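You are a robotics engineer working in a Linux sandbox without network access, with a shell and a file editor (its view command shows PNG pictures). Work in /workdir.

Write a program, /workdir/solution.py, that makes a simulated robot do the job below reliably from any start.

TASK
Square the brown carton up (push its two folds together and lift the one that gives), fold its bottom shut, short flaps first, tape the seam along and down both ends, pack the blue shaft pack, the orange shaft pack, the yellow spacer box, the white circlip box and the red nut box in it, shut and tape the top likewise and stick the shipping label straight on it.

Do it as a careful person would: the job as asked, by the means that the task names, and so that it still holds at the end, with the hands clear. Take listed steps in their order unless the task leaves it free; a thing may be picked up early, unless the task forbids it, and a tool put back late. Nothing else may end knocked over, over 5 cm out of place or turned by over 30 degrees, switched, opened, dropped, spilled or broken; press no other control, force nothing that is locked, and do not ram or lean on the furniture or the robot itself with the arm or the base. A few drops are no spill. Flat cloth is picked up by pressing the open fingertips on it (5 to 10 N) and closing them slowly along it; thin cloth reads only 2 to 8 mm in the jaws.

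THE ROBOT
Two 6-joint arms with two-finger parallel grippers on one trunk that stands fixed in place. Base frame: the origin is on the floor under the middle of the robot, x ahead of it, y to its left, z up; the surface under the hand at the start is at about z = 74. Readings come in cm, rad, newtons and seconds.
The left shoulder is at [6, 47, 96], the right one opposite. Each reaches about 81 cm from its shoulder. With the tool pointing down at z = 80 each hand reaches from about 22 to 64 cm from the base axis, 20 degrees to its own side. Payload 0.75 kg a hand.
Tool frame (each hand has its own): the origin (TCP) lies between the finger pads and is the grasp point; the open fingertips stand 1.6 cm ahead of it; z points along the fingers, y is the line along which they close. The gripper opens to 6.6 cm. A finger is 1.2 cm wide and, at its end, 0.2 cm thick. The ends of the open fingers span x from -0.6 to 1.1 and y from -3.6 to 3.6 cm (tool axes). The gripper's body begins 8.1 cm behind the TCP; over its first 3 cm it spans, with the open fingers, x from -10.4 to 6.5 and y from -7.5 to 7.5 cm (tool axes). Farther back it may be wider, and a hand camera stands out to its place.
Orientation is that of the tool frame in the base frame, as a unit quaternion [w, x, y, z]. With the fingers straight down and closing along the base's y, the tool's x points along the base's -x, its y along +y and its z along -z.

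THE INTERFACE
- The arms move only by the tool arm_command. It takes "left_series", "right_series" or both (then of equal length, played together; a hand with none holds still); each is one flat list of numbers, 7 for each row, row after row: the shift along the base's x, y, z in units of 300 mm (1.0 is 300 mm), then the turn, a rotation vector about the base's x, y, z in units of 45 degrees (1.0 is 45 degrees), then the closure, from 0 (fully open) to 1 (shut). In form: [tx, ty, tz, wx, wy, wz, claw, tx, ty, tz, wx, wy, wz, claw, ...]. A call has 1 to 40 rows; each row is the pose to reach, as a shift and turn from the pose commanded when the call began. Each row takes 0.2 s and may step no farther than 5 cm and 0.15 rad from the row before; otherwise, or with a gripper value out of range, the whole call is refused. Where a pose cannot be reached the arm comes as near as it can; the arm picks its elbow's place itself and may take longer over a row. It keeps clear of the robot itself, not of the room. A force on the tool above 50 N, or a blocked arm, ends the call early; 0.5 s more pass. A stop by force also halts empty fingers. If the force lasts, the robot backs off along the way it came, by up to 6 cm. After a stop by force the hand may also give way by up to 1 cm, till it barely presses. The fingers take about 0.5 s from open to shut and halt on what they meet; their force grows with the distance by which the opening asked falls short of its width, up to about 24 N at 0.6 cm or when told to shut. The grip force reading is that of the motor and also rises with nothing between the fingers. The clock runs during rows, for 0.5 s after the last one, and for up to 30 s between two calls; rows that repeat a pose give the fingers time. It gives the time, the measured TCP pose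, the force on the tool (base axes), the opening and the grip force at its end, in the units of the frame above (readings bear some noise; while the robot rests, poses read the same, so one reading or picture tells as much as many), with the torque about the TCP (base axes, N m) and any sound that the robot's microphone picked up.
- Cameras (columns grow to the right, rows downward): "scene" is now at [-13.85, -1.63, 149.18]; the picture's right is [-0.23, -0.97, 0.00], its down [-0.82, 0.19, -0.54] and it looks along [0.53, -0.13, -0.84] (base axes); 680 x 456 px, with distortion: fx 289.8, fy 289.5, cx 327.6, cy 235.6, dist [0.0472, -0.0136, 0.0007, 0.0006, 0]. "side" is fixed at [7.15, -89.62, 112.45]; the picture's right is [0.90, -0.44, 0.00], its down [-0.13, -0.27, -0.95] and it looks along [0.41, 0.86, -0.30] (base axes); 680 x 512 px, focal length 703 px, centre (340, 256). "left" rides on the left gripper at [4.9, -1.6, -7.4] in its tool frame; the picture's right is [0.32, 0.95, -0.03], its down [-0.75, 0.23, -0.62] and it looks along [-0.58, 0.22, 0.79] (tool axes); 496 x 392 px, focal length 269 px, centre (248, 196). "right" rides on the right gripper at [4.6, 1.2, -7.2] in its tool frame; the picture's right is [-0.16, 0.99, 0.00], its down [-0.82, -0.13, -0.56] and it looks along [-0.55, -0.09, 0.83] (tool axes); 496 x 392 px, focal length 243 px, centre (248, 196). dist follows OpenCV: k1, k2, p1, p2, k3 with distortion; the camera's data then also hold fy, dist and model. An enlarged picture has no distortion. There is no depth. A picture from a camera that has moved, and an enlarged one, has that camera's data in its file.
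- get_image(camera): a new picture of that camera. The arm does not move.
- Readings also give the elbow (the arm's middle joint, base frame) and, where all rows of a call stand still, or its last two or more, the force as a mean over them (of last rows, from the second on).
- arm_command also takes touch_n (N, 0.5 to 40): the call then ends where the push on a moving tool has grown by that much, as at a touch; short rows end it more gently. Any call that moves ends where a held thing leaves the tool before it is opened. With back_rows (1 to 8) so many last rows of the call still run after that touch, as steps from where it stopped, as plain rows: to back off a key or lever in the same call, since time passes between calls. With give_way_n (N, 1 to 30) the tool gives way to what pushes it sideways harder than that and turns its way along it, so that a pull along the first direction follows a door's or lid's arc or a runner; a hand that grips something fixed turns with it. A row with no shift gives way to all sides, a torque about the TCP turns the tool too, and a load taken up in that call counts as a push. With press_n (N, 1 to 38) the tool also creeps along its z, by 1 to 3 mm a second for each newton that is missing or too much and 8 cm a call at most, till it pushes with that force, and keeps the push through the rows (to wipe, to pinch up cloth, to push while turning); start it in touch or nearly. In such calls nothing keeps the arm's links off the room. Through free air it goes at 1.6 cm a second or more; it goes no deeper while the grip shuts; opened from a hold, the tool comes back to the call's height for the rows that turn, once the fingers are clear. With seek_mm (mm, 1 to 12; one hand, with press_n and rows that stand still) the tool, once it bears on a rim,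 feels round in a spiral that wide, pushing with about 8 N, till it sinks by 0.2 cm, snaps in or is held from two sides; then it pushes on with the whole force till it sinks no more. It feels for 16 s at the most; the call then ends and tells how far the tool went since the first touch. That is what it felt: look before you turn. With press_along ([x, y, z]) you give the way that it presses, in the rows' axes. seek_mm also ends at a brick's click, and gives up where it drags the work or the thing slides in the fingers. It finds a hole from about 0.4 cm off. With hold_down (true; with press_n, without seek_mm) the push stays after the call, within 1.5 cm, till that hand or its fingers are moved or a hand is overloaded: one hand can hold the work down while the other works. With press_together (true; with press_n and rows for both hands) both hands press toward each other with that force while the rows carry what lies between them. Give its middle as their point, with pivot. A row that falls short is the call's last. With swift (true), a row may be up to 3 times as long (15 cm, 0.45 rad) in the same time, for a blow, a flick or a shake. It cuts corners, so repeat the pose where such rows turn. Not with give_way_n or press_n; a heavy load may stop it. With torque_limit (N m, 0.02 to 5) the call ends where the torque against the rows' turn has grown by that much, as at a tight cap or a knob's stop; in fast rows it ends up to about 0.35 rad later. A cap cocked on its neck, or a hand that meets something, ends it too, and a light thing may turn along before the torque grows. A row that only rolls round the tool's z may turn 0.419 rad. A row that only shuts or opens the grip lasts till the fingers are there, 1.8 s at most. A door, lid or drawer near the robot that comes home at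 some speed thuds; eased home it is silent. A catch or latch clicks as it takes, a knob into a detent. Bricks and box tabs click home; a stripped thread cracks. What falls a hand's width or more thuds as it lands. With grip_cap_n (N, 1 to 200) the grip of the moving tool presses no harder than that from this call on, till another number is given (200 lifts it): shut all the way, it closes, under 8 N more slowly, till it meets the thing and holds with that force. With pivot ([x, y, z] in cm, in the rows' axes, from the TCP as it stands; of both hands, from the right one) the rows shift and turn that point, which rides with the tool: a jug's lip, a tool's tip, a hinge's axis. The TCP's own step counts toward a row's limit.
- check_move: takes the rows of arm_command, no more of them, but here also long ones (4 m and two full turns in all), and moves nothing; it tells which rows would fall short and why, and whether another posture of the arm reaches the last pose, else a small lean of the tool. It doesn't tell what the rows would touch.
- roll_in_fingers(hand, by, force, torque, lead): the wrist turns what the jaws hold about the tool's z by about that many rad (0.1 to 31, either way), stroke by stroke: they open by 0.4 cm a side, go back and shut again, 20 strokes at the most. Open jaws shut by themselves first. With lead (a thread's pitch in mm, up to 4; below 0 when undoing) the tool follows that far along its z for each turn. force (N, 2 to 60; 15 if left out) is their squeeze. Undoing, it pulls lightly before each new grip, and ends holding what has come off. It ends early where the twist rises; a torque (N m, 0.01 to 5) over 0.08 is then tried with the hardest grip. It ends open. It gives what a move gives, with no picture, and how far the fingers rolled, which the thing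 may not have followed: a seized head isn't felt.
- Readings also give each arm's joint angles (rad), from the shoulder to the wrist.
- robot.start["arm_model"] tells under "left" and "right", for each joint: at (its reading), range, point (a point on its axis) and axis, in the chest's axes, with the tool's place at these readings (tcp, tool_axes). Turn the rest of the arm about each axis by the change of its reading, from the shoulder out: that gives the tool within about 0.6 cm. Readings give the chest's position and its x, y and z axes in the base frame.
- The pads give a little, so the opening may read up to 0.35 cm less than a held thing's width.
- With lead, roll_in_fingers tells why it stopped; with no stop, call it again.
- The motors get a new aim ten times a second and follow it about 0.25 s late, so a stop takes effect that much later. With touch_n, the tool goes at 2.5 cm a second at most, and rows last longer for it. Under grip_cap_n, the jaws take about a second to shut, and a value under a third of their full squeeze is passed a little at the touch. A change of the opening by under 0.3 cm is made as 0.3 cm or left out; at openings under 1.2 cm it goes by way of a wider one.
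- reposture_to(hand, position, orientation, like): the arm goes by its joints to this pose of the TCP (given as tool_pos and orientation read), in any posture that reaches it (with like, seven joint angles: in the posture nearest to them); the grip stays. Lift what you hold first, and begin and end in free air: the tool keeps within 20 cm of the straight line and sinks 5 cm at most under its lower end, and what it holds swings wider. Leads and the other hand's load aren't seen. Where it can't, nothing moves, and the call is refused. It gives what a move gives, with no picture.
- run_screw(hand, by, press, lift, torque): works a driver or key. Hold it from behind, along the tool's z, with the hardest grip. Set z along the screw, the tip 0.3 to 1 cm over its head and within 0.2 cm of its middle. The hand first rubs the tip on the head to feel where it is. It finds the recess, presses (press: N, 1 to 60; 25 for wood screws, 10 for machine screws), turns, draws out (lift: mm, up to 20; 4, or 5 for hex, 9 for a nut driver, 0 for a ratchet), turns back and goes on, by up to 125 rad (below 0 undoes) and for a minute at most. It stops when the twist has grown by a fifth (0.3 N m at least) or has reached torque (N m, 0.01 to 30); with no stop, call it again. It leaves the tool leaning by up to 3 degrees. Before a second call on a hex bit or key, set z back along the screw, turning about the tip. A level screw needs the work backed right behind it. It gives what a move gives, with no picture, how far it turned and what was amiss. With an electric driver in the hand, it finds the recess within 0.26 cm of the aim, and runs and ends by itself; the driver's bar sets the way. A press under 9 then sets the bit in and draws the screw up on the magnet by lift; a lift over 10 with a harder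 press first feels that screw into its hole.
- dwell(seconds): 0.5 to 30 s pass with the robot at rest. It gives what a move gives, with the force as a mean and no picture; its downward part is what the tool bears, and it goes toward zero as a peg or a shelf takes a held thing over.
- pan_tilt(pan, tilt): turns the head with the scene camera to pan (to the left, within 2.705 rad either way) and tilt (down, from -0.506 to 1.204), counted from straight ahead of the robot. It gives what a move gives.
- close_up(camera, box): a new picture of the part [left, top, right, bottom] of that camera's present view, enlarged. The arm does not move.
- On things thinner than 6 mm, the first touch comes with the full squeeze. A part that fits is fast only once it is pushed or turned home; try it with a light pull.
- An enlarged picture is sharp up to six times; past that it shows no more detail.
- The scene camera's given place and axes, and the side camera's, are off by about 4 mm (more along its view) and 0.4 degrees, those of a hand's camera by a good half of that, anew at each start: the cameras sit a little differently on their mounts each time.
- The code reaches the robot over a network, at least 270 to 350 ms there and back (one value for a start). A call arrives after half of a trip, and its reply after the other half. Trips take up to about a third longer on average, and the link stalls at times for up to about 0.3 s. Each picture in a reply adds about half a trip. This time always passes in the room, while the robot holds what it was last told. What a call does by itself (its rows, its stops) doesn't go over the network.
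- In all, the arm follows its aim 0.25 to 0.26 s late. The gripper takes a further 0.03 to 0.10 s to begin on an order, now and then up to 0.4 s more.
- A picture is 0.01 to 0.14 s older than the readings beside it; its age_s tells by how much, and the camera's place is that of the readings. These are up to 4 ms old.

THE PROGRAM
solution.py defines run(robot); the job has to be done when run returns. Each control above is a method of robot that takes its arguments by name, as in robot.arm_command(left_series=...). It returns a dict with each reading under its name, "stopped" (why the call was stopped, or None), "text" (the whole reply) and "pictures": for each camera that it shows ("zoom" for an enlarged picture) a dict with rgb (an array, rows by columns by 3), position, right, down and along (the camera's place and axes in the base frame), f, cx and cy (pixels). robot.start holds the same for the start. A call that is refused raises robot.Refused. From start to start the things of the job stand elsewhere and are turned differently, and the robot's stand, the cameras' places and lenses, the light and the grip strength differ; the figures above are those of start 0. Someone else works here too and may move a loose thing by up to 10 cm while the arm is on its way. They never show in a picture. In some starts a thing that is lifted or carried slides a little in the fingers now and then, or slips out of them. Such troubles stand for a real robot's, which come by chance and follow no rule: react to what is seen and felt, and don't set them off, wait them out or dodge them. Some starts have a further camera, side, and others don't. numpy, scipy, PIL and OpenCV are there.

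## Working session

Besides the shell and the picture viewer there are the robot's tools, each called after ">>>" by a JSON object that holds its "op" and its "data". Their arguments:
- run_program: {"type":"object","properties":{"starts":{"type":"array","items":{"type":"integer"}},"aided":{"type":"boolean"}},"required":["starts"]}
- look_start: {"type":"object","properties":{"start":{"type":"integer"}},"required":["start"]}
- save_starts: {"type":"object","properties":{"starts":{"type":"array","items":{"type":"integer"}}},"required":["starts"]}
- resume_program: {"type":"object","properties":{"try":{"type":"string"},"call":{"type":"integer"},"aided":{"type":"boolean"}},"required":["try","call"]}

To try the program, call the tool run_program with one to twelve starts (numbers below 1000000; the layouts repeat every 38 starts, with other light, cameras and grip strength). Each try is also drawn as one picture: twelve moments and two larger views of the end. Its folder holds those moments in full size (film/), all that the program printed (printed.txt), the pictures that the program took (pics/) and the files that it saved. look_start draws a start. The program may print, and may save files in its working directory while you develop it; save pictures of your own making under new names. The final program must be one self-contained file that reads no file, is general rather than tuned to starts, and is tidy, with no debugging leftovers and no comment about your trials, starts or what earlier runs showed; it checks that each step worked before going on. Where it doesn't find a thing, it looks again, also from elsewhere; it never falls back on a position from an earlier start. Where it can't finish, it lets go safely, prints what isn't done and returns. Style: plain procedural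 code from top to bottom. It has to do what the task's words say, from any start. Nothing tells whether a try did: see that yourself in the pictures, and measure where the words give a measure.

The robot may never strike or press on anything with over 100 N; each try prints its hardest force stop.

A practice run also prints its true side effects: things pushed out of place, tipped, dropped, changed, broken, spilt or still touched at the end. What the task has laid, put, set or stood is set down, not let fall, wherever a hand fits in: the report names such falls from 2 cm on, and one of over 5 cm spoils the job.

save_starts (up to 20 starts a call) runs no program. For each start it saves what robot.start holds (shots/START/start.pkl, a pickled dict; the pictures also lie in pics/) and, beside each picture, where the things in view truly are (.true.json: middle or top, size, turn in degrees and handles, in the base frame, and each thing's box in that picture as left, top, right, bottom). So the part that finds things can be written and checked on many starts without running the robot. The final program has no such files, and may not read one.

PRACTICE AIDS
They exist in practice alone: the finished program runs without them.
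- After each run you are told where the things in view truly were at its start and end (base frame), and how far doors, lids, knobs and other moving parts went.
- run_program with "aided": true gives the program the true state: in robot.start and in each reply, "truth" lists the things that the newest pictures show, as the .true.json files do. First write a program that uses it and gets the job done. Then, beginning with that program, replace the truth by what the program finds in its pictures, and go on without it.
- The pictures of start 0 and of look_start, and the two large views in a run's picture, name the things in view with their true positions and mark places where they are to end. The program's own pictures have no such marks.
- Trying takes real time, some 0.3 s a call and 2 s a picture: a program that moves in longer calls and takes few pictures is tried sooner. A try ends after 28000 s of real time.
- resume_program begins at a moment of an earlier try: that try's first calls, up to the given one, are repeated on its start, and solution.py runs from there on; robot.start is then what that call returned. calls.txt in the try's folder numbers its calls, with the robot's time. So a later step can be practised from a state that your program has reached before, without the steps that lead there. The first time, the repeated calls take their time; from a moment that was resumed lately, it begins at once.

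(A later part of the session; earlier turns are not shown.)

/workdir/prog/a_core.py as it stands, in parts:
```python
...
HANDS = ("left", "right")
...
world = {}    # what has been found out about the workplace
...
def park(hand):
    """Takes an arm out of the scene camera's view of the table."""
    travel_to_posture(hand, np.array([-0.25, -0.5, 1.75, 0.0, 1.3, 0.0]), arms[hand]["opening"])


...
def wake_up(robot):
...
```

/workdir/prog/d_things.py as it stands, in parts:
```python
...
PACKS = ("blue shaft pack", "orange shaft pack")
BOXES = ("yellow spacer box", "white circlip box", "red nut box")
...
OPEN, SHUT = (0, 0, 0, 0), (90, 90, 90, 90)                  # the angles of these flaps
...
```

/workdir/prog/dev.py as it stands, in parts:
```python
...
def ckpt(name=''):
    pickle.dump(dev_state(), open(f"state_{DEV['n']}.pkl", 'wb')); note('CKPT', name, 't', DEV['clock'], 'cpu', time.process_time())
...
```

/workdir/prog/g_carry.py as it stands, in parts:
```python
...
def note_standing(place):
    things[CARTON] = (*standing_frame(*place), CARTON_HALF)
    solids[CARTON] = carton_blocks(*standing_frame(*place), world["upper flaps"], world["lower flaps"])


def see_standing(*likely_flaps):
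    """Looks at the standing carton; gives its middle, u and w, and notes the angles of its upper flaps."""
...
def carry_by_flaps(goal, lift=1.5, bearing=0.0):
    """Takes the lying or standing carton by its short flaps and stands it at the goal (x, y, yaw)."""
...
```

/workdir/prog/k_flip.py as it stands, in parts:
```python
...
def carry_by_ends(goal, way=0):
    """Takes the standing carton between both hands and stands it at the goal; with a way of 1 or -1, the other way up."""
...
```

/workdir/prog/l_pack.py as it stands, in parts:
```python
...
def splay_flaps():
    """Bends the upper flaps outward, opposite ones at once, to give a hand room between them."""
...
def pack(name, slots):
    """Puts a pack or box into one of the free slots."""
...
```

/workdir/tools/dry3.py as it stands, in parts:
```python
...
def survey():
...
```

```bash
cd /workdir && cat prog/i_take.py prog/j_tape.py prog/k_flip.py prog/l_pack.py
```

```text
# ------------------------------------------------------------------ taking things and setting them down

GUN_GRIP, GUN_ROLLER, GUN_HANDLE = np.array([-3.4, -1.8, -2.1]), np.array([14.5, -5.15, 0.0]), 2.4
WEIGHTS = {**dict.fromkeys(PACKS, 5.0), **dict.fromkeys(BOXES, 1.5), GUN: 3.5, LABEL: 0.0}
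SQUEEZES = {**dict.fromkeys(PACKS, 20), **dict.fromkeys(BOXES, 12), GUN: 200}


def check_unmoved(hand, name):
    """Looks at a thing from the hand that is about to take it."""
    before = corners_of(*things[name])
    if not spotted(name, look(hand), 0.35):
        spotted(name, look_closely(before, 14), 0.35)
    if cKDTree(before).query(corners_of(*things[name]))[0].max() > 1.8:
        raise Trouble(f"the {name} was moved")


def gripped(hand, name):
    width = GUN_HANDLE if name == GUN else 2 * things[name][2][1]
    return -1.0 < reading(hand, "width") - width < 1.4


def balls_of(blocks):
    """Rows of x, y, z and radius of balls that fill the blocks."""
    return np.array([[*(middle + way * axes[:, 0]), length(half[1:])] for middle, axes, half in blocks
                     for way in np.linspace(-1, 1, int(half[0] / half[1]) + 1) * (half[0] - half[1])])


def note_grip(hand, name, frame):
    """Notes that a hand holds a thing whose middle and axes are now as the frame gives them."""
    (tip, fingers), (middle, axes) = pose_now(hand), frame[:2]
    balls = balls_of(gun_blocks(middle, axes) if name == GUN else [(middle, axes, things[name][2])])
    balls[:, :3] = (balls[:, :3] - tip) @ fingers
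    arms[hand].update({"holds": name, "grip": ((tip - middle) @ axes, axes.T @ fingers), "load": balls, "weight": WEIGHTS[name],
                       "weight point": (middle - tip) @ fingers, "working point": (middle + axes @ GUN_ROLLER * (name == GUN) - tip) @ fingers})
    solids.pop(name, None)


def close_on(hand, name):
    """Shuts the jaws on a thing, which squares itself up between them."""
    if pose_now(hand)[0][2] > pose_sent(hand)[0][2] + 0.8:
        raise Trouble(f"the fingers do not get round the {name}")
    set_jaws(0, [hand], SQUEEZES[name])
    show("grip " + name, [hand])  # dev
    if not gripped(hand, name):
        raise Trouble(f"the {name} is not in the jaws")
    (tip, fingers), (middle, axes, _) = pose_now(hand), things[name]
    squared = matrix_of(np.cross(axes[:, 1], fingers[:, 1]) * np.sign(axes[:, 1] @ fingers[:, 1])) @ axes
    offset = (tip - middle) @ axes * [1, 0, 1] + GUN_GRIP * Y * (name == GUN)
    note_grip(hand, name, (tip - squared @ offset, squared))


def take(hand, name, route):
    """Takes a thing and lifts it. route() gives the poses that lead to the grip, from where the thing was last seen."""
    travel(hand, route())
    check_unmoved(hand, name)
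    move(**{hand: route()[1:2]})
    move(step=0.7, hold=1, **{hand: route()[2:]})
    close_on(hand, name)
    move(step=0.8, **{hand: [shifted(hand, (10 if name == GUN else 5) * Z)]})
    show("lifted", [hand])  # dev
    if not gripped(hand, name):
        raise Trouble(f"the {name} has slipped out")


def holding_at(hand, frame):
    """The pose that brings what a hand holds to this middle and these axes."""
    return in_frame(frame, *arms[hand]["grip"], arms[hand]["opening"])


def carried_frame(hand):
    (tip, fingers), (offset, grip) = pose_now(hand), arms[hand]["grip"]
    return tip - fingers @ grip.T @ offset, fingers @ grip.T


def see_in_hand(hand):
    """Corrects the noted grip by a picture, since a thing may slide or swing between the pads."""
    name, (middle, axes), grip = arms[hand]["holds"], carried_frame(hand), arms[hand]["grip"][0]
    if not gripped(hand, name):
        raise Trouble(f"the {name} has slipped out")

    def block(numbers):
        turned = axes @ matrix_of(np.radians(numbers[3:]))
        return middle + axes @ (grip + numbers[:3]) - turned @ grip, turned, things[name][2]

    def shape(numbers):
        return looks_of(name, block(numbers))[0]

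    guesses = [np.array([0, 0, 0, 0, swing, 0]) for swing in (0, 6, -6, 12, -12, 18, -18, 25, -25, 33, -33)]
    view = look_closely(np.vstack(shape(guesses[0])), 5)
    hidden = hidden_part(view, as_parts(solids[CARTON]) if middle[2] < things[CARTON][0][2] + 5 else ())
    numbers, agreement, seen = max((fit_outline(view, edge_pixels(mask, hidden), hidden, shape, guesses, np.array([0.6, 0.15, 0.6, 3, 8, 0.5]))
                                    for mask in colour_masks(view, name.split()[0])), key=lambda fit: fit[1] * fit[2])
    dev_view("held", view, parts=shape(numbers)); note("in hand", name, numbers, agreement, seen, dev_off(name, block(numbers)))  # dev
    if agreement > 0.65 and seen > 0.25:
        note_grip(hand, name, block(numbers))


def put_down(hand, frame):
    """Sets what a hand holds on the table, with this middle and these axes."""
    name, (middle, axes) = arms[hand]["holds"], frame[:2]
    route = [holding_at(hand, (middle + up * Z, axes)) for up in (10 if name == GUN else 5, 3, 0)]
    travel(hand, route)
    move(step=1, **{hand: route[1:2]})
    move(step=0.5, hold=1, **{hand: route[2:]})
    release(hand, FULL_OPENING)
    note_place(name, (middle, axes, things[name][2]))
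    move(step=1.2, **{hand: [shifted(hand, 7 * unit(Z - pose_sent(hand)[1][:, 2]))]})


def release(hand, opening):
    let_go_of_load(hand)
    move(hold=1, **{hand: [pose_sent(hand)]})
    set_jaws(opening, [hand])
# ------------------------------------------------------------------ taping

# The roller's way over the carton, as rows of u, height and the gun's slant. It is set on at each second row.
UP_RIGHT_END = [(17.5, -0.6, -22), (14.7, -0.6, -22), (14.7, 5.2, -22), (14.7, 7.0, -18)]
ALONG_TOP = [(13.2, 7.0, -15), (13.0, 6.15, -15), (0, 6.15, -15)]
TO_LEFT_EDGE = [(-7, 6.15, 0), (-12.5, 6.15, 45), (-15.6, 6.15, 53)]
DOWN_LEFT_END = [(-15.6, 4.8, 56), (-14.7, 4.6, 57), (-14.7, -0.6, 64)]
CUT_OFF = [(-15.4, -0.6, 35), (-20, 0, 35), (-19, 12, 20)]
WHOLE_STRIP = 13   # the tape is heard to rip off its roll once for every 3 cm that are laid


def heard(sound):
    return link["sounds"].count(sound)


def gun_on_carton(along_seam, height, slant):
    """The gun's middle and axes with its roller in the plane of the seam."""
    middle, axes, _ = things[CARTON]
    gun_axes = axes @ turn(Y, 90 - slant) @ turn(X, 90)
    return middle + axes @ [along_seam, 0, height] - gun_axes @ GUN_ROLLER, gun_axes


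def taping_route(rows):
    return [holding_at("right", gun_on_carton(*row)) for row in rows]


def route_to_gun(slant, swivel):
    return [in_frame(things[GUN], GUN_GRIP + up * Z, turn(Z, swivel) @ tool(lean(X, slant), x=X), 5.5) for up in (10, 3, 0)]


def gun_grip_choice():
    return most_room("right", itertools.product((33, 27, 21, 15), (0, 8, -8)), route_to_gun, (GUN, "table", "left"))


def beside_seam(up):
    """The pose in which one pad of the left hand holds the carton down at its far edge, out of the gun's way."""
    fingers = tool(lean(heading(-35), 58), x=-Z) @ turn(Z, -40)
    return on_carton([-4, 6.8, CARTON_HALF[2] + 0.3 + up] + FULL_OPENING / 2 * fingers[:, 1], fingers, FULL_OPENING)


def roll_on(rows, push):
    """Sets the roller on, takes it to be touching where the arm stops short, and rolls on from there."""
    move(step=0.8, swing=4, right=taping_route(rows[:1]))
    for _ in range(2):
        move(step=0.6, swing=4, hold=2, push={"left": -22 * Z - 0.7 * push * FLAT, "right": push},
             left=[pose_sent("left")], right=taping_route(rows[1:2]))
        middle, axes = carried_frame("right")
        beyond = (middle + axes @ GUN_ROLLER - on_carton([rows[1][0], 0, rows[1][1]], axes, 0)[0]) @ unit(push)
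        note_grip("right", GUN, (middle - beyond * unit(push), axes))
        dev_gun("on %.2f" % beyond)  # dev
        if beyond < 0.5:
            break
    move(step=0.6, swing=4, right=taping_route(rows[1:]))
    dev_gun("rolled")  # dev


def run_tape():
    """Rolls the tape up the right end, along the seam and down the left end, and cuts it."""
    move(swing=4, left=[astride_seam(-0.1, 5, 0, 17)])
    exert(left=-22 * Z)
    travel("right", taping_route([(19, 9, -22)] + UP_RIGHT_END + ALONG_TOP + TO_LEFT_EDGE))
    see_in_hand("right")
    _, u, _ = see_standing(SHUT)
    dev_gun("seen")  # dev
    link["sounds"] = ""
    move(right=taping_route(UP_RIGHT_END[:1]))
    roll_on(UP_RIGHT_END, -7 * u)
    roll_on(ALONG_TOP, -7 * Z)
    exert(left=0 * Z)
    move(left=[astride_seam(4, 5, 0, 35)])
    travel("left", [beside_seam(up) for up in (4, 0)])
    move(step=1, left=[beside_seam(0)])
    exert(left=-22 * Z)
    see_in_hand("right")
    _, u, _ = see_standing(SHUT)
    roll_on(TO_LEFT_EDGE, -7 * Z)
    roll_on(DOWN_LEFT_END, 7 * u)
    move(step=0.6, swing=3, right=taping_route(CUT_OFF[:1]))
    move(step=1, push={"left": -22 * Z, "right": 0 * Z}, left=[pose_sent("left")], right=taping_route(CUT_OFF[1:2]))
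    move(right=taping_route(CUT_OFF[2:]))
    exert(left=0 * Z)
    move(left=[beside_seam(4)])
    park("left")
    note("TAPE", heard("rip"), heard("snap"))  # dev


def tape_seam():
    find(GUN)
    _, grip = gun_grip_choice()
    take("right", GUN, lambda: route_to_gun(*grip))
    run_tape()
    put_down("right", things[GUN])
    park("right")
    see_standing(SHUT)
# ------------------------------------------------------------------ turning the carton over

def on_end_wall(hand, frame, height, twist, tilt, out=0.0, up=0.0):
    """The pose in which both pads of a hand bear on the end wall on its side."""
    half_turn = turn(Z, 180 * (hand == "left"))
    tip = [CARTON_HALF[0] + 0.6 * abs(cos_sin(tilt)[1]) + out, 0, height]
    return in_frame((frame[0] + up * Z, frame[1] @ half_turn), tip, turn(X, twist) @ tool(lean(-X, 90 - tilt), x=Z), FULL_OPENING)


def squeezing_route(hand, goal, way, twist, tilt):
    """Poses that come at an end wall, carry the carton to the goal and leave it. With a way of 1 or -1 they roll it over."""
    middle, axes, _ = things[CARTON]
    start, height = np.array([*middle[:2], yaw_of(axes[:, 0])]), -1.5 if way else 2.5
    poses = [on_end_wall(hand, (middle, axes), height, twist, tilt, out, up) for out, up in ((2.5, 6), (2, 0), (0, 0))]
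    for t, lift in [(t, 2.5 if way else 0.8) for t in np.linspace(0, 1, 19)] + [(1, 0)]:
        (place, level), (c, s) = standing_frame(*(start + t * (goal - start))), cos_sin(180 * t * abs(way))
        rolled = level @ turn(X, 180 * t * way)
        above_mat = (place[2] - world["table"] - MAT + height) * c if c > 0 else (height - CARTON_HALF[2]) * c
        frame = place * FLAT + (world["table"] + MAT + min(above_mat + lift + 20 * s, 21)) * Z - height * rolled[:, 2], rolled
        poses.append(on_end_wall(hand, frame, height, twist, tilt * c))
    return poses + [on_end_wall(hand, frame, height, twist, tilt * c, out, up) for out, up in ((2.5, 0.3), (3, 7))]


def carry_by_ends(goal, way=0):
    """Takes the standing carton between both hands and stands it at the goal; with a way of 1 or -1, the other way up."""
    grips = sorted(itertools.product(range(-180, 180, 10), (17, -17)), key=lambda grip: -grip[1] * cos_sin(grip[0])[0])

    def route_of(hand):
        return squeezing_route(hand, goal, way, *roomiest(hand, grips, lambda *grip: squeezing_route(hand, goal, way, *grip), AT_WORK))

    def squeeze(yaw):
        return {hand: 18 * SIDE[hand] * heading(yaw) for hand in HANDS}

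    routes = come_to_carton(lambda: {hand: route_of(hand) for hand in HANDS})
    along(routes, 1, 2)
    along(routes, 2, 3, step=0.5)
    exert(**squeeze(yaw_of(things[CARTON][1][:, 0])))
    show("squeeze")  # dev
    along(routes, 3, 4, step=0.6)
    along(routes, 4, -3, step=1.5, swing=5, push=squeeze(goal[2]))
    show("carried"); look("scene"); angles()  # dev
    along(routes, -3, -2, step=0.4, hold=1)
    exert(left=0 * Z, right=0 * Z)
    along(routes, -2, None, step=1.2)
    if way:
        world.update({"lower flaps": SHUT, "upper flaps": OPEN})
    note_standing(goal)
# ------------------------------------------------------------------ packing

FLOOR = BOARD / 2 - HINGE_HEIGHTS[1]
# Where things go in the carton, as u, w and the height that they rest on: the packs side by side, the boxes in a row on them.
PACK_SLOTS = [(0, across, FLOOR) for across in (2.3, -2.3)]
BOX_SLOTS = [(way, 0, FLOOR + 2.8) for way in (8.7, -8.7, 0)]


def inside_flap(hand, outward, angle, up=0.0):
    """A pose with the fingertips on the inside of a flap that leans out by this angle."""
    c, s = cos_sin(angle)
    return on_carton(outward * (CARTON_HALF - 0.9 + 6 * s) + (4.9 + 6 * c + up) * Z, tool(lean(-X, 35), x=X), 0, hand)


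def splay_flaps():
    """Bends the upper flaps outward, opposite ones at once, to give a hand room between them."""
    see_standing()
    rows = [(X, -30, 5)] + [(outward, angle) for outward in (X, -Y) for angle in (-25, 0, 20, 36, 37, 36, 10, -25)] + [(-Y, -25, 5)]
    routes = come_to_carton(lambda: {hand: [inside_flap(hand, *row) for row in rows] for hand in HANDS})
    along(routes, 1, None, step=0.9)
    for hand in HANDS:
        park(hand)
    see_standing((-15, -15, -15, -15), OPEN)
    if max(world["upper flaps"][::2]) > -4:
        raise Trouble("the flaps do not stay apart")


def around(block, end, slant, sideways, back=0.0, offset=0.0, play=2.4):
    """A pose with a finger on each side of a pack or box. The hand leans by slant along it and by sideways across it."""
    half = block[2]
    opening = min(2 * half[1] + play, FULL_OPENING)
    fingers = turn(Z, end) @ turn(X, sideways) @ tool(lean(X, slant), x=-X)
    lowest = 0.55 + opening / 2 * abs(cos_sin(sideways)[1]) + 0.6 * abs(cos_sin(slant)[1])
    depth = 0.4 + min(half[2] - lowest, 0.8)
    return in_frame(block, [offset, 0, 0.4] - (depth / fingers[2, 2] + back) * fingers[:, 2], fingers, opening)


def route_around(block, grip, offset=0.0):
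    return [around(block, *grip, back, offset, play) for back, play in ((10, 2.4), (3.5, 2.4), (0, 2.4), (0, 0.8))]


def room_to_grip(hand, name, block, grip):
    """How much room a hand has to take a pack or box that lies like this block."""
    route = route_around(block, grip)
    strength = strength_to_spare(hand, *route[-1][:2], WEIGHTS[name])
    lifted = around((block[0] + 5 * Z, *block[1:]), *grip)
    return strength if strength < 0 else min(strength, room_along(hand, route + [lifted], (name, "table", *HANDS)))


def grips_for(name):
    """Ways to take a pack or box, as end, slant and sideways; the most upright first."""
    sideways = (0, 7, -7, 13, -13) + ((20, -20) if name in BOXES else ())
    return sorted(itertools.product((0, 180), range(-32, 33, 8), sideways), key=lambda grip: abs(grip[1]) + 3 * abs(grip[2]))


def over_slot(hand, name, slot, slant, carried_at, up=0.0, opening=0.0):
    """The pose that holds a thing, whose middle is at carried_at in the tool's axes, in a slot. The hand leans to the carton's middle."""
    inward = SIDE[hand] * X
    fingers = turn(X, 5.8 * slot[1]) @ tool(lean(inward, slant), x=-inward)
    return on_carton(slot + (things[name][2][2] + 0.3 + up) * Z - fingers @ carried_at, fingers, opening)


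def packing_plan(name, block, slots):
    """The best hand, grip, slot and slant in the carton for a thing that lies like this block, or None."""
    @functools.cache
    def room_at_table(hand, grip):
        return room_to_grip(hand, name, block, grip)

    @functools.cache
    def room_in_carton(hand, slot, slant):
        route = [over_slot(hand, name, slot, slant, -0.7 * Z, up, 2 * block[2][1] + 1) for up in (15 - slot[2], 0)]
        return min(room_along(hand, route, ("table", *HANDS)), strength_to_spare(hand, *route[-1][:2], WEIGHTS[name]))

    def awkwardness(hand, grip, slot, slant):
        roll = 5.8 * slot[1] * SIDE[hand] - grip[2]
        return abs(grip[1]) + 3 * abs(grip[2]) + abs(roll) + 5 * abs(slant - grip[1]) + 40 * slots.index(slot) * (name in BOXES)

    plans = sorted(((hand, grip, slot, grip[1] + pitch) for hand in HANDS for grip in grips_for(name) for slot in slots
                    for pitch in (0, -8, 8, -16)), key=lambda plan: awkwardness(*plan))
    for least in (1.0, 0.2):
        for hand, grip, slot, slant in plans:
            if room_at_table(hand, grip) > least and room_in_carton(hand, slot, slant) > least / 2 - 0.2:
                return hand, grip, slot, slant
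    return None


def drawn(block, end, swing, pull, lift=0.0):
    """Where a pack lies when one end (1 or -1) is swung round the other, pulled and lifted."""
    middle, axes, half = block
    turned = axes @ turn(Z, swing) @ turn(Y, -end * np.degrees(lift / (2 * half[0])))
    return middle + end * ((half[0] + pull) * turned[:, 0] - half[0] * axes[:, 0]), turned, half


def drawing_route(name, end, swing, pull, grip):
    """Poses that take a pack near one end and draw it over the table."""
    offset = end * (things[name][2][0] - 2)
    steps = [(t, 1.0, grip[2] * (1 - 0.6 * t), 0) for t in np.linspace(0, 1, 6)] + [(1, 0, 0.4 * grip[2], back) for back in (0, 0.3, 6)]
    return route_around(things[name], grip, offset) + [around(drawn(things[name], end, t * swing, t * pull, lift), *grip[:2], sideways, back, offset, 0.8)
                                                       for t, lift, sideways, back in steps]


def outline_of(block):
    middle, axes, half = block
    return middle + np.array([[x, y, 0] for x in np.linspace(-1, 1, 2 + int(half[0])) for y in (-1, 0, 1)]) * half @ axes.T


def gap_to_others(name, blocks):
    return gap_to(np.vstack([outline_of(block) for block in blocks]), [block for other in solids if other != name for block in solids[other]]).min()


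def drawing_plan(name, slots):
    """The hand, end, swing, pull and grip that bring a pack to where it can be lifted, or else as near to a shoulder as may be."""
    block, plans = things[name], []
    grips = sorted(itertools.product((0, 180), (0, 12, 24, 36), range(-36, 37, 9)), key=lambda grip: abs(grip[1]) + 3 * abs(grip[2]))
    for hand, end, swing, pull in itertools.product(HANDS, (1, -1), range(-70, 71, 10), (0, 4, 8, 12)):
        start, goal = (length((point - shoulder(hand)) * FLAT) for point in (block[0] + 10 * end * block[1][:, 0], drawn(block, end, swing, pull)[0]))
        if start < 72 and goal < 68 and gap_to_others(name, [drawn(block, end, t * swing, t * pull) for t in (0.3, 0.55, 0.8, 1)]) > 1:
            plans.append((abs(swing) / 6 + pull + 2 * max(start - 60, 0) + 5 * max(goal - 58, 0), hand, end, swing, pull))
    for liftable in (True, False):
        for _, hand, end, swing, pull in sorted(plans)[:40]:
            if (swing or pull) and (not liftable or packing_plan(name, drawn(block, end, swing, pull), slots)):
                room, grip = most_room(hand, grips, lambda *grip: drawing_route(name, end, swing, pull, grip), (name, "table", *HANDS), 1.0)
                if room > 0.2:
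                    return hand, end, swing, pull, grip
    raise Trouble(f"the {name} is out of reach")


def draw_nearer(name, slots):
    """A pack is too heavy to lift at arm's length, so it is first drawn nearer by one end."""
    hand, *plan = drawing_plan(name, slots)
    note("draw", name, hand, plan)  # dev
    park(OTHER[hand])
    travel(hand, drawing_route(name, *plan))
    check_unmoved(hand, name)
    route = drawing_route(name, *plan)
    move(step=0.9, hold=1, **{hand: route[1:4]})
    set_jaws(0, [hand], SQUEEZES[name])
    show("end grip", [hand])  # dev
    move(step=0.4, hold=1, push={hand: WEIGHTS[name] / 2 * Z}, **{hand: [(*route[4][:2], 0)]})
    move(step=0.8, swing=3, **{hand: [(*pose[:2], 0) for pose in route[5:-3]]})
    show("drawn", [hand])  # dev
    move(step=0.4, push={hand: 0 * Z}, **{hand: [(*route[-3][:2], 0)]})
    move(hold=3, **{hand: [(*route[-2][:2], 5.5)]})
    move(**{hand: [(*route[-1][:2], 5.5)]})
    note_place(name, drawn(things[name], *plan[:3]))
    spotted(name, look(hand), 0.35)


def pack(name, slots):
    """Puts a pack or box into one of the free slots."""
    see_standing()
    find(name)
    for _ in range(3):
        plan = packing_plan(name, things[name], slots)
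        if plan or name in BOXES:
            break
        draw_nearer(name, slots)
    if not plan:
        raise Trouble(f"no hand can bring the {name} to the carton")
    hand, grip, slot, slant = plan
    note("plan", name, plan)  # dev
    park(OTHER[hand])
    take(hand, name, lambda: route_around(things[name], grip))

    def route(*heights):
        return [over_slot(hand, name, slot, slant, arms[hand]["weight point"], up) for up in heights]

    top = 15 - slot[2] + things[name][2][0] * abs(cos_sin(slant - grip[1])[1])
    travel(hand, route(top, 0))
    see_in_hand(hand)
    see_standing()
    move(step=1, hold=1, **{hand: route(top, 2)})
    down = route(0)
    move(step=0.4, hold=1, **{hand: down})
    show("down", [hand]); dev_inside(hand)  # dev
    if pose_now(hand)[0][2] > down[0][0][2] + 1 or not gripped(hand, name):
        raise Trouble(f"the {name} does not get down into the carton")
    release(hand, min(2 * things[name][2][1] + 1.2, FULL_OPENING))
    slots.remove(slot)
    move(step=1.2, **{hand: [shifted(hand, top * Z)]})
    dev_inside(hand)  # dev
    park(hand)
```

```bash
cd /workdir && cat prog/dev.py; cat tools/dry3.py tools/fakes.py; cat /tmp/p.py; cat exp/f10.py; cat tools/build.py; cat tools/l.sh
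```

```text
# ---- dev only
import pickle, base64, json, builtins, time, traceback, zlib
np.set_printoptions(precision=2, suppress=True, linewidth=220)
DEV = {'n': 0, 'truth': {}, 'clock': 0}
_log = open('log.txt', 'w'); _jl = open('joints.txt', 'w')
def _f(a):
    if isinstance(a, (float, np.floating)): return f'{a:.2f}'
    if isinstance(a, dict): return '{' + ' '.join(f'{k}:{_f(v)}' for k, v in a.items()) + '}'
    if isinstance(a, (list, tuple)): return '(' + ' '.join(_f(v) for v in a) + ')'
    return str(a)
def note(*a): builtins.print(DEV['n'], *map(_f, a), file=_log, flush=True)
def dev_reply(control, r):
    DEV['n'] += 1; DEV['clock'] = r.get('clock', DEV['clock'])
    for t in r.get('truth') or []: DEV['truth'][t['name']] = dict(t, n=DEV['n'])
    if control not in ('get_image', 'close_up', 'pan_tilt'):
        extra = [l[:170] for l in r['text'].split('\n') if l and not l.startswith(('clock', 'left_', 'right_', 'chest', 'head', 'left joints', 'right joints', 'stops so far'))]
        if extra: note('!', extra)
def dev_moved(hand, row, stop, options):
    builtins.print(json.dumps([DEV['n'], hand, list(row), list(joints_now(hand)), list(reading(hand, 'wrist_force')), bool(stop), bool(arms[hand]['exact']), bool(arms[hand]['holds'])]), file=_jl, flush=True)
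    if np.abs(joints_now(hand) - row[6:12]).max() > 0.3 and not stop: note('OFF POSTURE', hand, joints_now(hand), row[6:12])
def dev_unreachable(hand, cut):
    o = postures_for(hand, cut[0], cut[1]); m = joint_margin(o); k = m.max(1).argmin()
    note('UNREACHABLE', hand, 'now', arms[hand]['joints'], 'worst', k, len(o), cut[0][k], o[k, 0], o[k, 1], 'first', o[0, 0], 'last', o[-1, 0])
def dev_state(): return dict(arms=arms, world=world, solids=solids, things=things, DEV=DEV, link={k: v for k, v in link.items() if k != 'robot'})
def ckpt(name=''):
    pickle.dump(dev_state(), open(f"state_{DEV['n']}.pkl", 'wb')); note('CKPT', name, 't', DEV['clock'], 'cpu', time.process_time())
def dev_resume(robot):
    s = pickle.loads(zlib.decompress(base64.b64decode(STATE)))
    for k, v in s.items(): globals()[k].update(v)
    link['robot'] = robot
    for h in HANDS:
        if 'weight' not in arms[h]: let_go_of_load(h)
    world.setdefault('homes', dict(things))
    if not things:
        old = dict(solids); solids.clear()
        for n, b in old.items():
            if n != 'feeder': note_place(n, b)
def dev_view(tag, view, **more):
    v = dict(view); v['rgb'] = cv2.imencode('.png', view['rgb'])[1]
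    pickle.dump(dict(tag=tag, view={k: x for k, x in v.items() if k == 'rgb' or np.size(x) < 50}, **dev_state(), **more), open(f"view_{DEV['n']:04d}_{tag}.pkl", 'wb'))
def show(tag='', hands=HANDS):
    for h in hands:
        p, R = pose_now(h); pc, Rc, _ = pose_sent(h)
        note(tag, h[0], 'p', p, 'dp', p - pc, 'dR', np.degrees(vector_of(R @ Rc.T)).round(1), 'F', reading(h, 'wrist_force'), 'w', reading(h, 'width'))
def angles(tag=''):
    T = DEV['truth']; c = T.get('brown carton')
    if c: note(tag, 'carton', c['centre'], c['yaw'], c['tilt'], '' if c['n'] == DEV['n'] else '(old)', {k[13:].replace(' flap', '').replace('bottom', 'B').replace('top', 'T').replace(' ', ''): str(t['now']) for k, t in sorted(T.items()) if 'now' in t and t['n'] == DEV['n'] and min(abs(t['now']), abs(t['now'] - 90)) > 1.5})
def dev_main(robot, job):
    try:
        if STATE: dev_resume(robot)
        for t in robot.start.get('truth') or []: DEV['truth'][t['name']] = dict(t, n=DEV['n'])
        job(robot)
    except Exception as e:
        note('CRASH', type(e).__name__, str(e)[:250], [f'{f.name}:{f.lineno}' for f in traceback.extract_tb(e.__traceback__)][1:])
        if 'Rb' in str(type(robot)): raise
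    ckpt('end')
def dev_spotted(name, view, fit):
    t = DEV['truth'].get(name.replace('white ship', 'ship')); m, ax, half = things[name]; e = ''
    if t and t['n'] == DEV['n']:
        c = np.array(t['centre']) + (8 * heading(t['yaw']) + 0.3 * Z if name == CARTON else 0); d = m - c
        e = ('err', d - DEV.get('gauge', 0), round((yaw_of(ax[:, 0]) - t['yaw'] + 45) % 90 - 45, 1))
        if name == CARTON and world['table felt'] and 'gauge' not in DEV: DEV['gauge'] = d
    if world['table felt']: note('spotted', name, view['camera'], fit[0], fit[1], m, round(yaw_of(ax[:, 0]), 1), *e)
def dev_gun(tag):
    look_closely(corners_of(*things[CARTON]), 25); g = DEV['truth'].get(GUN); snd = (link['sounds'].count('rip'), 'snap' * link['sounds'].count('snap'))
    M, B, _ = things[CARTON]; p, R = pose_now('right'); pc, Rc, _ = pose_sent('right'); w = arms['right']['working point']; c = DEV['truth'][CARTON]
    c = np.array(c['centre']) + DEV['gauge'] + 8.2 * heading(c['yaw'] + 90); r = ''
    if g and g['n'] == DEV['n']:
        C = np.array(g['centre']); d = unit(np.array(g['handles'][0]) - C); m, ax = carried_frame('right')
        z = unit(ax[:, 2] - d * (ax[:, 2] @ d)); a = -turn(z, -10.4) @ d; r = (C + 14.5 * a - 5.15 * np.cross(z, a) + DEV['gauge'] - M) @ B
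    note(tag, 'true', r, 'model', (p + R @ w - M) @ B, 'sent', (pc + Rc @ w - M) @ B, 'w', reading('right', 'width'), 'carton', (c - M) @ B, *snd)
def dev_off(name, block):
    t = DEV['truth'].get(name.replace('white ship', 'ship'))
    return ('off', (block[0] - t['centre'] - DEV['gauge']) @ block[1]) if t and t['n'] == DEV['n'] else ''
def dev_inside(hand):
    dev_view('inside', look(hand)); M, B, _ = things[CARTON]
    note('inside', [(n.split()[0], (t['centre'] + DEV['gauge'] - M) @ B, t['yaw'], t.get('tilt')) for n in PACKS + BOXES + ('shipping label',) for t in [DEV['truth'].get(n)] if t and t['n'] == DEV['n'] and length(t['centre'] - M) < 16])
# dry3.py exp.py starts... : ideal robot, vision replaced by expectation
import sys; A=sys.argv[1:]
exec(open('/workdir/tools/env.py').read())
sys.path.insert(0,'/workdir/tools'); from lay import truth
exec(open(A[0]).read())
V=os.environ.get('V')
def note(*a):
    if V and re.search(V,str(a[0])): print('  ',*map(_f,a))
def show(*a): pass
def angles(*a): pass
def ckpt(n=''): DEV['stage']=n
class Rb:
    Refused=KeyError
    def rd(s): return dict(link['readings'],text='',stopped=None,clock=Rb.t,pictures=dict(Rb.start['pictures'],zoom=Rb.start['pictures']['scene']))
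    def arm_command(s,**kw):
        for h in HANDS:
            if h+'_series' in kw:
                r=np.array(kw[h+'_series']).reshape(-1,7); r=np.vstack([np.zeros(7),r]); R=matrix_of(r[:,3:6]*np.pi/4)
                assert len(r)<=41 and length(np.diff(r[:,:3],axis=0)).max()*30<=5 and angle_between(R[1:],R[:-1]).max()<=0.15,'step'
        Rb.t+=0.2*len(r)+0.7
        return s.rd()
    def __getattr__(s,n): return lambda **kw:s.rd()
def dev_moved(h,row,stop,o): link['readings'][h+'_joint angles']=list(np.insert(row[6:12],2,0))
def survey():
    T=truth(Rb.s); world['table']=T['yellow spacer box']['foot_top_z'][0] if 'yellow spacer box' in T else 74; world['table felt']=True
    solids["back of the table"] = [([102, 0, 90], np.eye(3), [25, 100, 25])]; look('scene')
    for n in HALF_SIZES:
        t=T.get(n.replace('white ship','ship'))
        if not t: continue
        c=np.array(t['centre'])+(8*heading(t['yaw']) if n==CARTON else 0); yaw=t['yaw']+90*(n==LABEL)
        if n!=GUN and heading(yaw)@(X if n==LABEL else -Y)<0: yaw+=180
        note_place(n,as_block(n,[*c[:2],yaw,t['size'][0]/7.44 if n in BOXES else 1,0]))
    note_place(GUN,as_block(GUN,[*json.load(open('/workdir/tools/guns.json'))[str(Rb.s)],1,0])); world['homes']=dict(things)
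def find(n): return things[n]
def fit_carton(blocks,guesses,spread): solids[CARTON]=blocks(guesses[0]); return guesses[0]
if os.path.exists('/workdir/tools/fakes.py'): exec(open('/workdir/tools/fakes.py').read())
for s in (range(38) if A[1]=='all' else map(int,A[1:])):
    Rb.s=s; Rb.t=0; Rb.start=pickle.load(open(f'/workdir/shots/{s}/start.pkl','rb')); DEV['n']=0; t0=time.time()
    try: job(Rb()); print(s,'ok',round(Rb.t),DEV['n'],round(time.time()-t0,1))
    except Trouble as e: print(s,'TROUBLE',e,[f'{f.name}:{f.lineno}' for f in traceback.extract_tb(e.__traceback__)][1:])
def explain(hand,poses,ignore=AT_WORK):
    points,axes,op=waypoints({hand:poses+poses[-1:]},3.0,10.0)[hand]; o=postures_for(hand,points,axes); m=joint_margin(o)
    for k in range(len(o)): print(hand,points[k],o[k,0],o[k,1,3:],m[k],clearance(hand,o[k,:1],op.max(),ignore))
if os.environ.get('X'):
    _mr=most_room
    def most_room(hand,options,route,ignore=(),enough=1.5):
        options=list(options); r=_mr(hand,options,route,ignore,enough)
        if r[0]<0: print(r); explain(hand,route(*r[1]),ignore); sys.exit()
        return r
def spotted(n,*a):
    note_place(n,things[n]); return True
def dev_gun(*a): pass
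def gripped(*a): return True
def heard(s): return 9
def see_in_hand(h): pass
def dev_inside(h): pass
def worst(hand,poses,ignore=AT_WORK):
    p,a,op=waypoints({hand:poses+poses[-1:]},3.0,10.0)[hand]; j=joint_path(hand,p,a)
    if j is None:
        o=postures_for(hand,p,a); m=joint_margin(o).max(1); k=m.argmin(); return 'unreach %d/%d'%(k,len(m)),o[k,0].round(2),round(m[k],2)
    c=clearance(hand,j,op.max(),ignore); k=c.argmin(); P,r=arm_balls(hand,j[k:k+1],op.max()); P=P[0]
    g={n:gap_to(P,b)-r for n,b in solids.items() if n not in ignore}; g['plat']=np.hypot(np.maximum(P[:,0]-18,0),np.maximum(P[:,2]-83.5,0))-1.2-r
    if 'table' not in ignore: g['table']=P[:,2]-world['table']-r
    n=min(g,key=lambda n:g[n].min()); return '%.1f at %d/%d'%(c[k],k,len(c)),n,int(g[n].argmin()),round(float(g[n].min()),1)
def job(robot):
    wake_up(robot); survey(); world['lower flaps']=SHUT; note_standing(np.array([36,-4,-90]))
    for n in BOXES:
        if things[n][0][1]<19 and things[n][0][0]<50: solids.pop(n)
    splay_flaps()
    for names,slots in ((PACKS,list(PACK_SLOTS)),(BOXES,list(BOX_SLOTS))):
        for n in names:
            if n in solids: pack(n,slots)
def job(robot):
    see_standing(); carry_by_flaps(np.array([37.5,-15,-52.5])); fold_shut(); ckpt('shut'); tape_seam()
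# build.py final | build.py [exp.py|-] [run call]
import sys,base64,glob,zlib,re
src='\n\n'.join(open(f).read() for f in sorted(glob.glob('/workdir/prog/[a-z]_*.py')))
a=sys.argv[1:]
if a[:1]==['final']:
    open('/workdir/solution.py','w').write(''.join(l for l in src.splitlines(True) if not l.rstrip().endswith('# dev'))); sys.exit()
st=''
if len(a)>2: st=base64.b64encode(zlib.compress(open(sorted(glob.glob(f'/workdir/runs/{a[1]}*/state_{a[2]}.pkl'),key=len)[0],'rb').read())).decode()
job=open(a[0]).read() if a and a[0]!='-' else 'job=run\n'
open('/workdir/solution.py','w').write(src+open('/workdir/prog/dev.py').read()+f'\nSTATE={st!r}\n'+job+'\ndef run(robot): dev_main(robot, job)\n')
#!/bin/bash
# l.sh [n dirs] [grep -v pattern]: logs of the last run(s)
cd /workdir; for R in $(ls -dt runs/* | head -${1:-1} | sort); do echo "== $R"; grep -Ev "${2:-^$}" $R/log.txt | cut -c1-${W:-260}; tail -3 $R/printed.txt; done
```

```bash
cd /workdir; cat /tmp/map.py
```

```text
IMS=[]
def job(robot):
    wake_up(robot); survey(); im=np.full((190,330,3),255,np.uint8); k=2.5
    def px(p): return np.int32(np.c_[(55-p[:,1])*k,(84-p[:,0])*k])
    def poly(b,c,t=-1):
        h=cv2.convexHull(px(corners_of(*b)))
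        cv2.fillConvexPoly(im,h,c) if t<0 else cv2.polylines(im,[h],True,c,1)
    col={'blue':(0,80,255),'orange':(255,140,0),'yellow':(220,200,0),'white':(150,150,150),'red':(230,0,0),'brown':(220,190,150)}
    for n in [CARTON]+[n for n in things if n!=CARTON]:
        for b in solids[n]: poly(b,(40,40,40) if n==LABEL else col[n.split()[0]])
    for P in ((35,-2,-90),(37.5,-15,-52.5)): poly((*standing_frame(*P),CARTON_HALF),(0,150,0),1)
    for h in HANDS: cv2.circle(im,px(shoulder(h)[None])[0].tolist(),int(62*k),(200,200,255),1)
    cv2.putText(im,str(Rb.s),(3,185),0,0.6,(0,0,0),2); cv2.rectangle(im,(0,0),(329,189),(0,0,0),1); IMS.append(im)
    if Rb.s==37: mont(IMS,6)
```

```bash
cd /workdir && for way in 1 -1; do cat > /tmp/q.py <<EOF
def job(robot):
    wake_up(robot); survey(); world['upper flaps']=SHUT; note_standing(np.array([37.5,-15,-52.5]))
    P=np.array([35,0,-90])
    carry_by_ends(P)
    carry_by_ends(P,$way)
    splay_flaps()
    for names,slots in ((PACKS,list(PACK_SLOTS)),(BOXES,list(BOX_SLOTS))):
        for n in names:
            if n in solids: pack(n,slots)
    carry_by_flaps(np.array([37.5,-15,-52.5]),0.5,7)
EOF
V='UNREACH|no way|plan|draw|roomiest' python3 tools/dry3.py /tmp/q.py 2; done
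```

```text
   roomiest left 1.68 (-180 -17)
   roomiest right 6.85 (-180 -17)
   roomiest left 0.34 (0 17)
   roomiest right 3.77 (0 17)
   draw blue shaft pack left (-1 20 4 (0 0 27))
   plan blue shaft pack (left (0 32 7) (0 2.30 -4.50) 32)
   plan orange shaft pack (right (180 24 -13) (0 -2.30 -4.50) 24)
   plan yellow spacer box (left (0 24 0) (8.70 0 -1.70) 24)
   plan white circlip box (left (0 -8 0) (-8.70 0 -1.70) -8)
   plan red nut box (left (0 32 7) (0 0 -1.70) 32)
   roomiest left 8.15 (-5 10)
   roomiest right 12.33 (-5 10)
2 ok 356 121 3.4
   roomiest left 1.68 (-180 -17)
   roomiest right 6.85 (-180 -17)
   roomiest left 0.34 (0 17)
   roomiest right 3.77 (0 17)
   draw blue shaft pack left (-1 20 4 (0 0 27))
   plan blue shaft pack (left (0 32 7) (0 2.30 -4.50) 32)
   plan orange shaft pack (right (180 24 -13) (0 -2.30 -4.50) 24)
   plan yellow spacer box (left (0 24 0) (8.70 0 -1.70) 24)
   plan white circlip box (left (0 -8 0) (-8.70 0 -1.70) -8)
   plan red nut box (left (0 32 7) (0 0 -1.70) 32)
   roomiest left 8.15 (-5 10)
   roomiest right 12.33 (-5 10)
2 ok 360 121 3.4
```

```bash
cd /workdir && cat > exp/f11.py <<'EOF'
def job(robot):
    P=np.array([35,0,-90])
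    see_standing(SHUT); carry_by_ends(P); ckpt('at P')
    see_standing(SHUT)
    carry_by_ends(P,1)
    for h in HANDS: park(h)
    see_standing(); ckpt('flipped')
    splay_flaps(); ckpt('splayed')
    for names,slots in ((PACKS,list(PACK_SLOTS)),(BOXES,list(BOX_SLOTS))):
        for n in names:
            pack(n,slots); ckpt(n)
EOF
python3 tools/build.py exp/f11.py 078_start2 272
```

```text
(no output)
```

>>> {"op": "resume_program", "data": {"try": "078_start2", "call": 272, "aided": true}}

```text
start 2: the program ran to its end; ended at 825 s after 71 calls; force stops 0; side effects: ct shafts blue is still touched; picture: runs/079_start2/film.png
truly, at the start (base frame, cm): brown carton middle [39.2, -3.6, 73.5], turned -78.0 degrees; blue shaft pack middle [64.4, 8.8, 74.5], turned -94.0 degrees; brown carton inside top [34.9, -4.5, 81.7], turned -78.0 degrees; orange shaft pack middle [62.0, -21.5, 74.5], turned -94.0 degrees; yellow spacer box middle [35.0, 24.2, 75.1], turned -111.0 degrees; white circlip box middle [44.2, 35.8, 75.1], turned 123.0 degrees; red nut box middle [46.3, 18.8, 75.2], turned 29.0 degrees; shipping label middle [60.5, 33.8, 80.7], turned -114.0 degrees; brown carton front bottom flap middle [30.3, -5.5, 73.5], turned to 0.0 degrees (shut 90.0, open 0.0); brown carton left bottom flap middle [29.5, 0.0, 74.2], turned to 0.0 degrees (shut 90.0, open 0.0); brown carton left wall middle [38.1, 1.8, 74.2], turned to 2.0 degrees (shut 90.0, open 0.0); brown carton back bottom flap middle [33.6, -21.1, 74.5], turned to 0.0 degrees (shut 90.0, open 0.0); brown carton left top flap middle [46.6, 3.6, 74.2], turned to 0.0 degrees (shut 90.0, open 0.0); brown carton back wall middle [42.6, -19.2, 74.5], turned to 178.0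 degrees (shut 90.0, open 0.0); brown carton front top flap middle [48.1, -1.7, 73.5], turned to 0.0 degrees (shut 90.0, open 0.0); label feeder middle [62.9, 32.7, 76.9], turned -114.0 degrees
truly, at the end (base frame, cm): brown carton middle [44.0, 0.0, 78.6], turned -91.0 degrees; blue shaft pack middle [54.3, 19.5, 75.0], turned -57.0 degrees; orange shaft pack middle [62.0, -21.5, 74.5], turned -94.0 degrees; yellow spacer box middle [35.0, 24.2, 75.1], turned -111.0 degrees; white circlip box middle [44.2, 35.8, 75.1], turned 123.0 degrees; red nut box middle [46.3, 18.8, 75.2], turned 29.0 degrees; shipping label middle [60.5, 33.8, 80.7], turned -114.0 degrees; label feeder middle [62.9, 32.7, 76.9], turned -114.0 degrees; brown carton left wall middle [36.1, 14.1, 78.6], turned to 91.7 degrees (shut 90.0, open 0.0); brown carton left bottom flap middle [35.9, 10.0, 73.9], turned to 89.8 degrees (shut 90.0, open 0.0); brown carton left top flap middle [36.1, 15.1, 87.2], turned to -14.9 degrees (shut 90.0, open 0.0); brown carton front bottom flap middle [39.9, 0.1, 73.5], turned to 90.1 degrees (shut 90.0, open 0.0); brown carton front top flap middle [44.6, 0.0, 87.7], turned to -9.8 degrees (shut 90.0, open 0.0); brown carton back bottom flap middle [31.7, 0.7, 73.5], turned to 90.1 degrees (shut 90.0, open 0.0); leaflet middle [81.0, -0.7, 86.4], turned -95.0 degrees; brown carton back wall middle [27.6, 0.8, 78.6], turned to 88.3 degrees (shut 90.0, open 0.0)
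truly, parts that move: brown carton front bottom flap turns from 90 (shut) to 0 (open) degrees: 0 at the start, -0.2 to 90.3 on the way, 90.1 at the end; brown carton left bottom flap turns from 90 (shut) to 0 (open) degrees: 0 at the start, -9.8 to 103.9 on the way, 89.8 at the end; brown carton left wall turns from 90 (shut) to 0 (open) degrees: 2 at the start, 2 to 91.8 on the way, 91.7 at the end; brown carton back bottom flap turns from 90 (shut) to 0 (open) degrees: 0 at the start, -0.3 to 90.3 on the way, 90.1 at the end; brown carton left top flap turns from 90 (shut) to 0 (open) degrees: 0 at the start, -14.9 to 0 on the way, -14.9 at the end; brown carton back wall turns from 90 (shut) to 0 (open) degrees: 178 at the start, 88.2 to 178 on the way, 88.3 at the end; brown carton front top flap turns from 90 (shut) to 0 (open) degrees: 0 at the start, -9.8 to 0.1 on the way, -9.8 at the end; brown carton right bottom flap turns from 90 (shut) to 0 (open) degrees: -1.1 at the start, -9.8 to 106.7 on the way, 89.8 at the end
```

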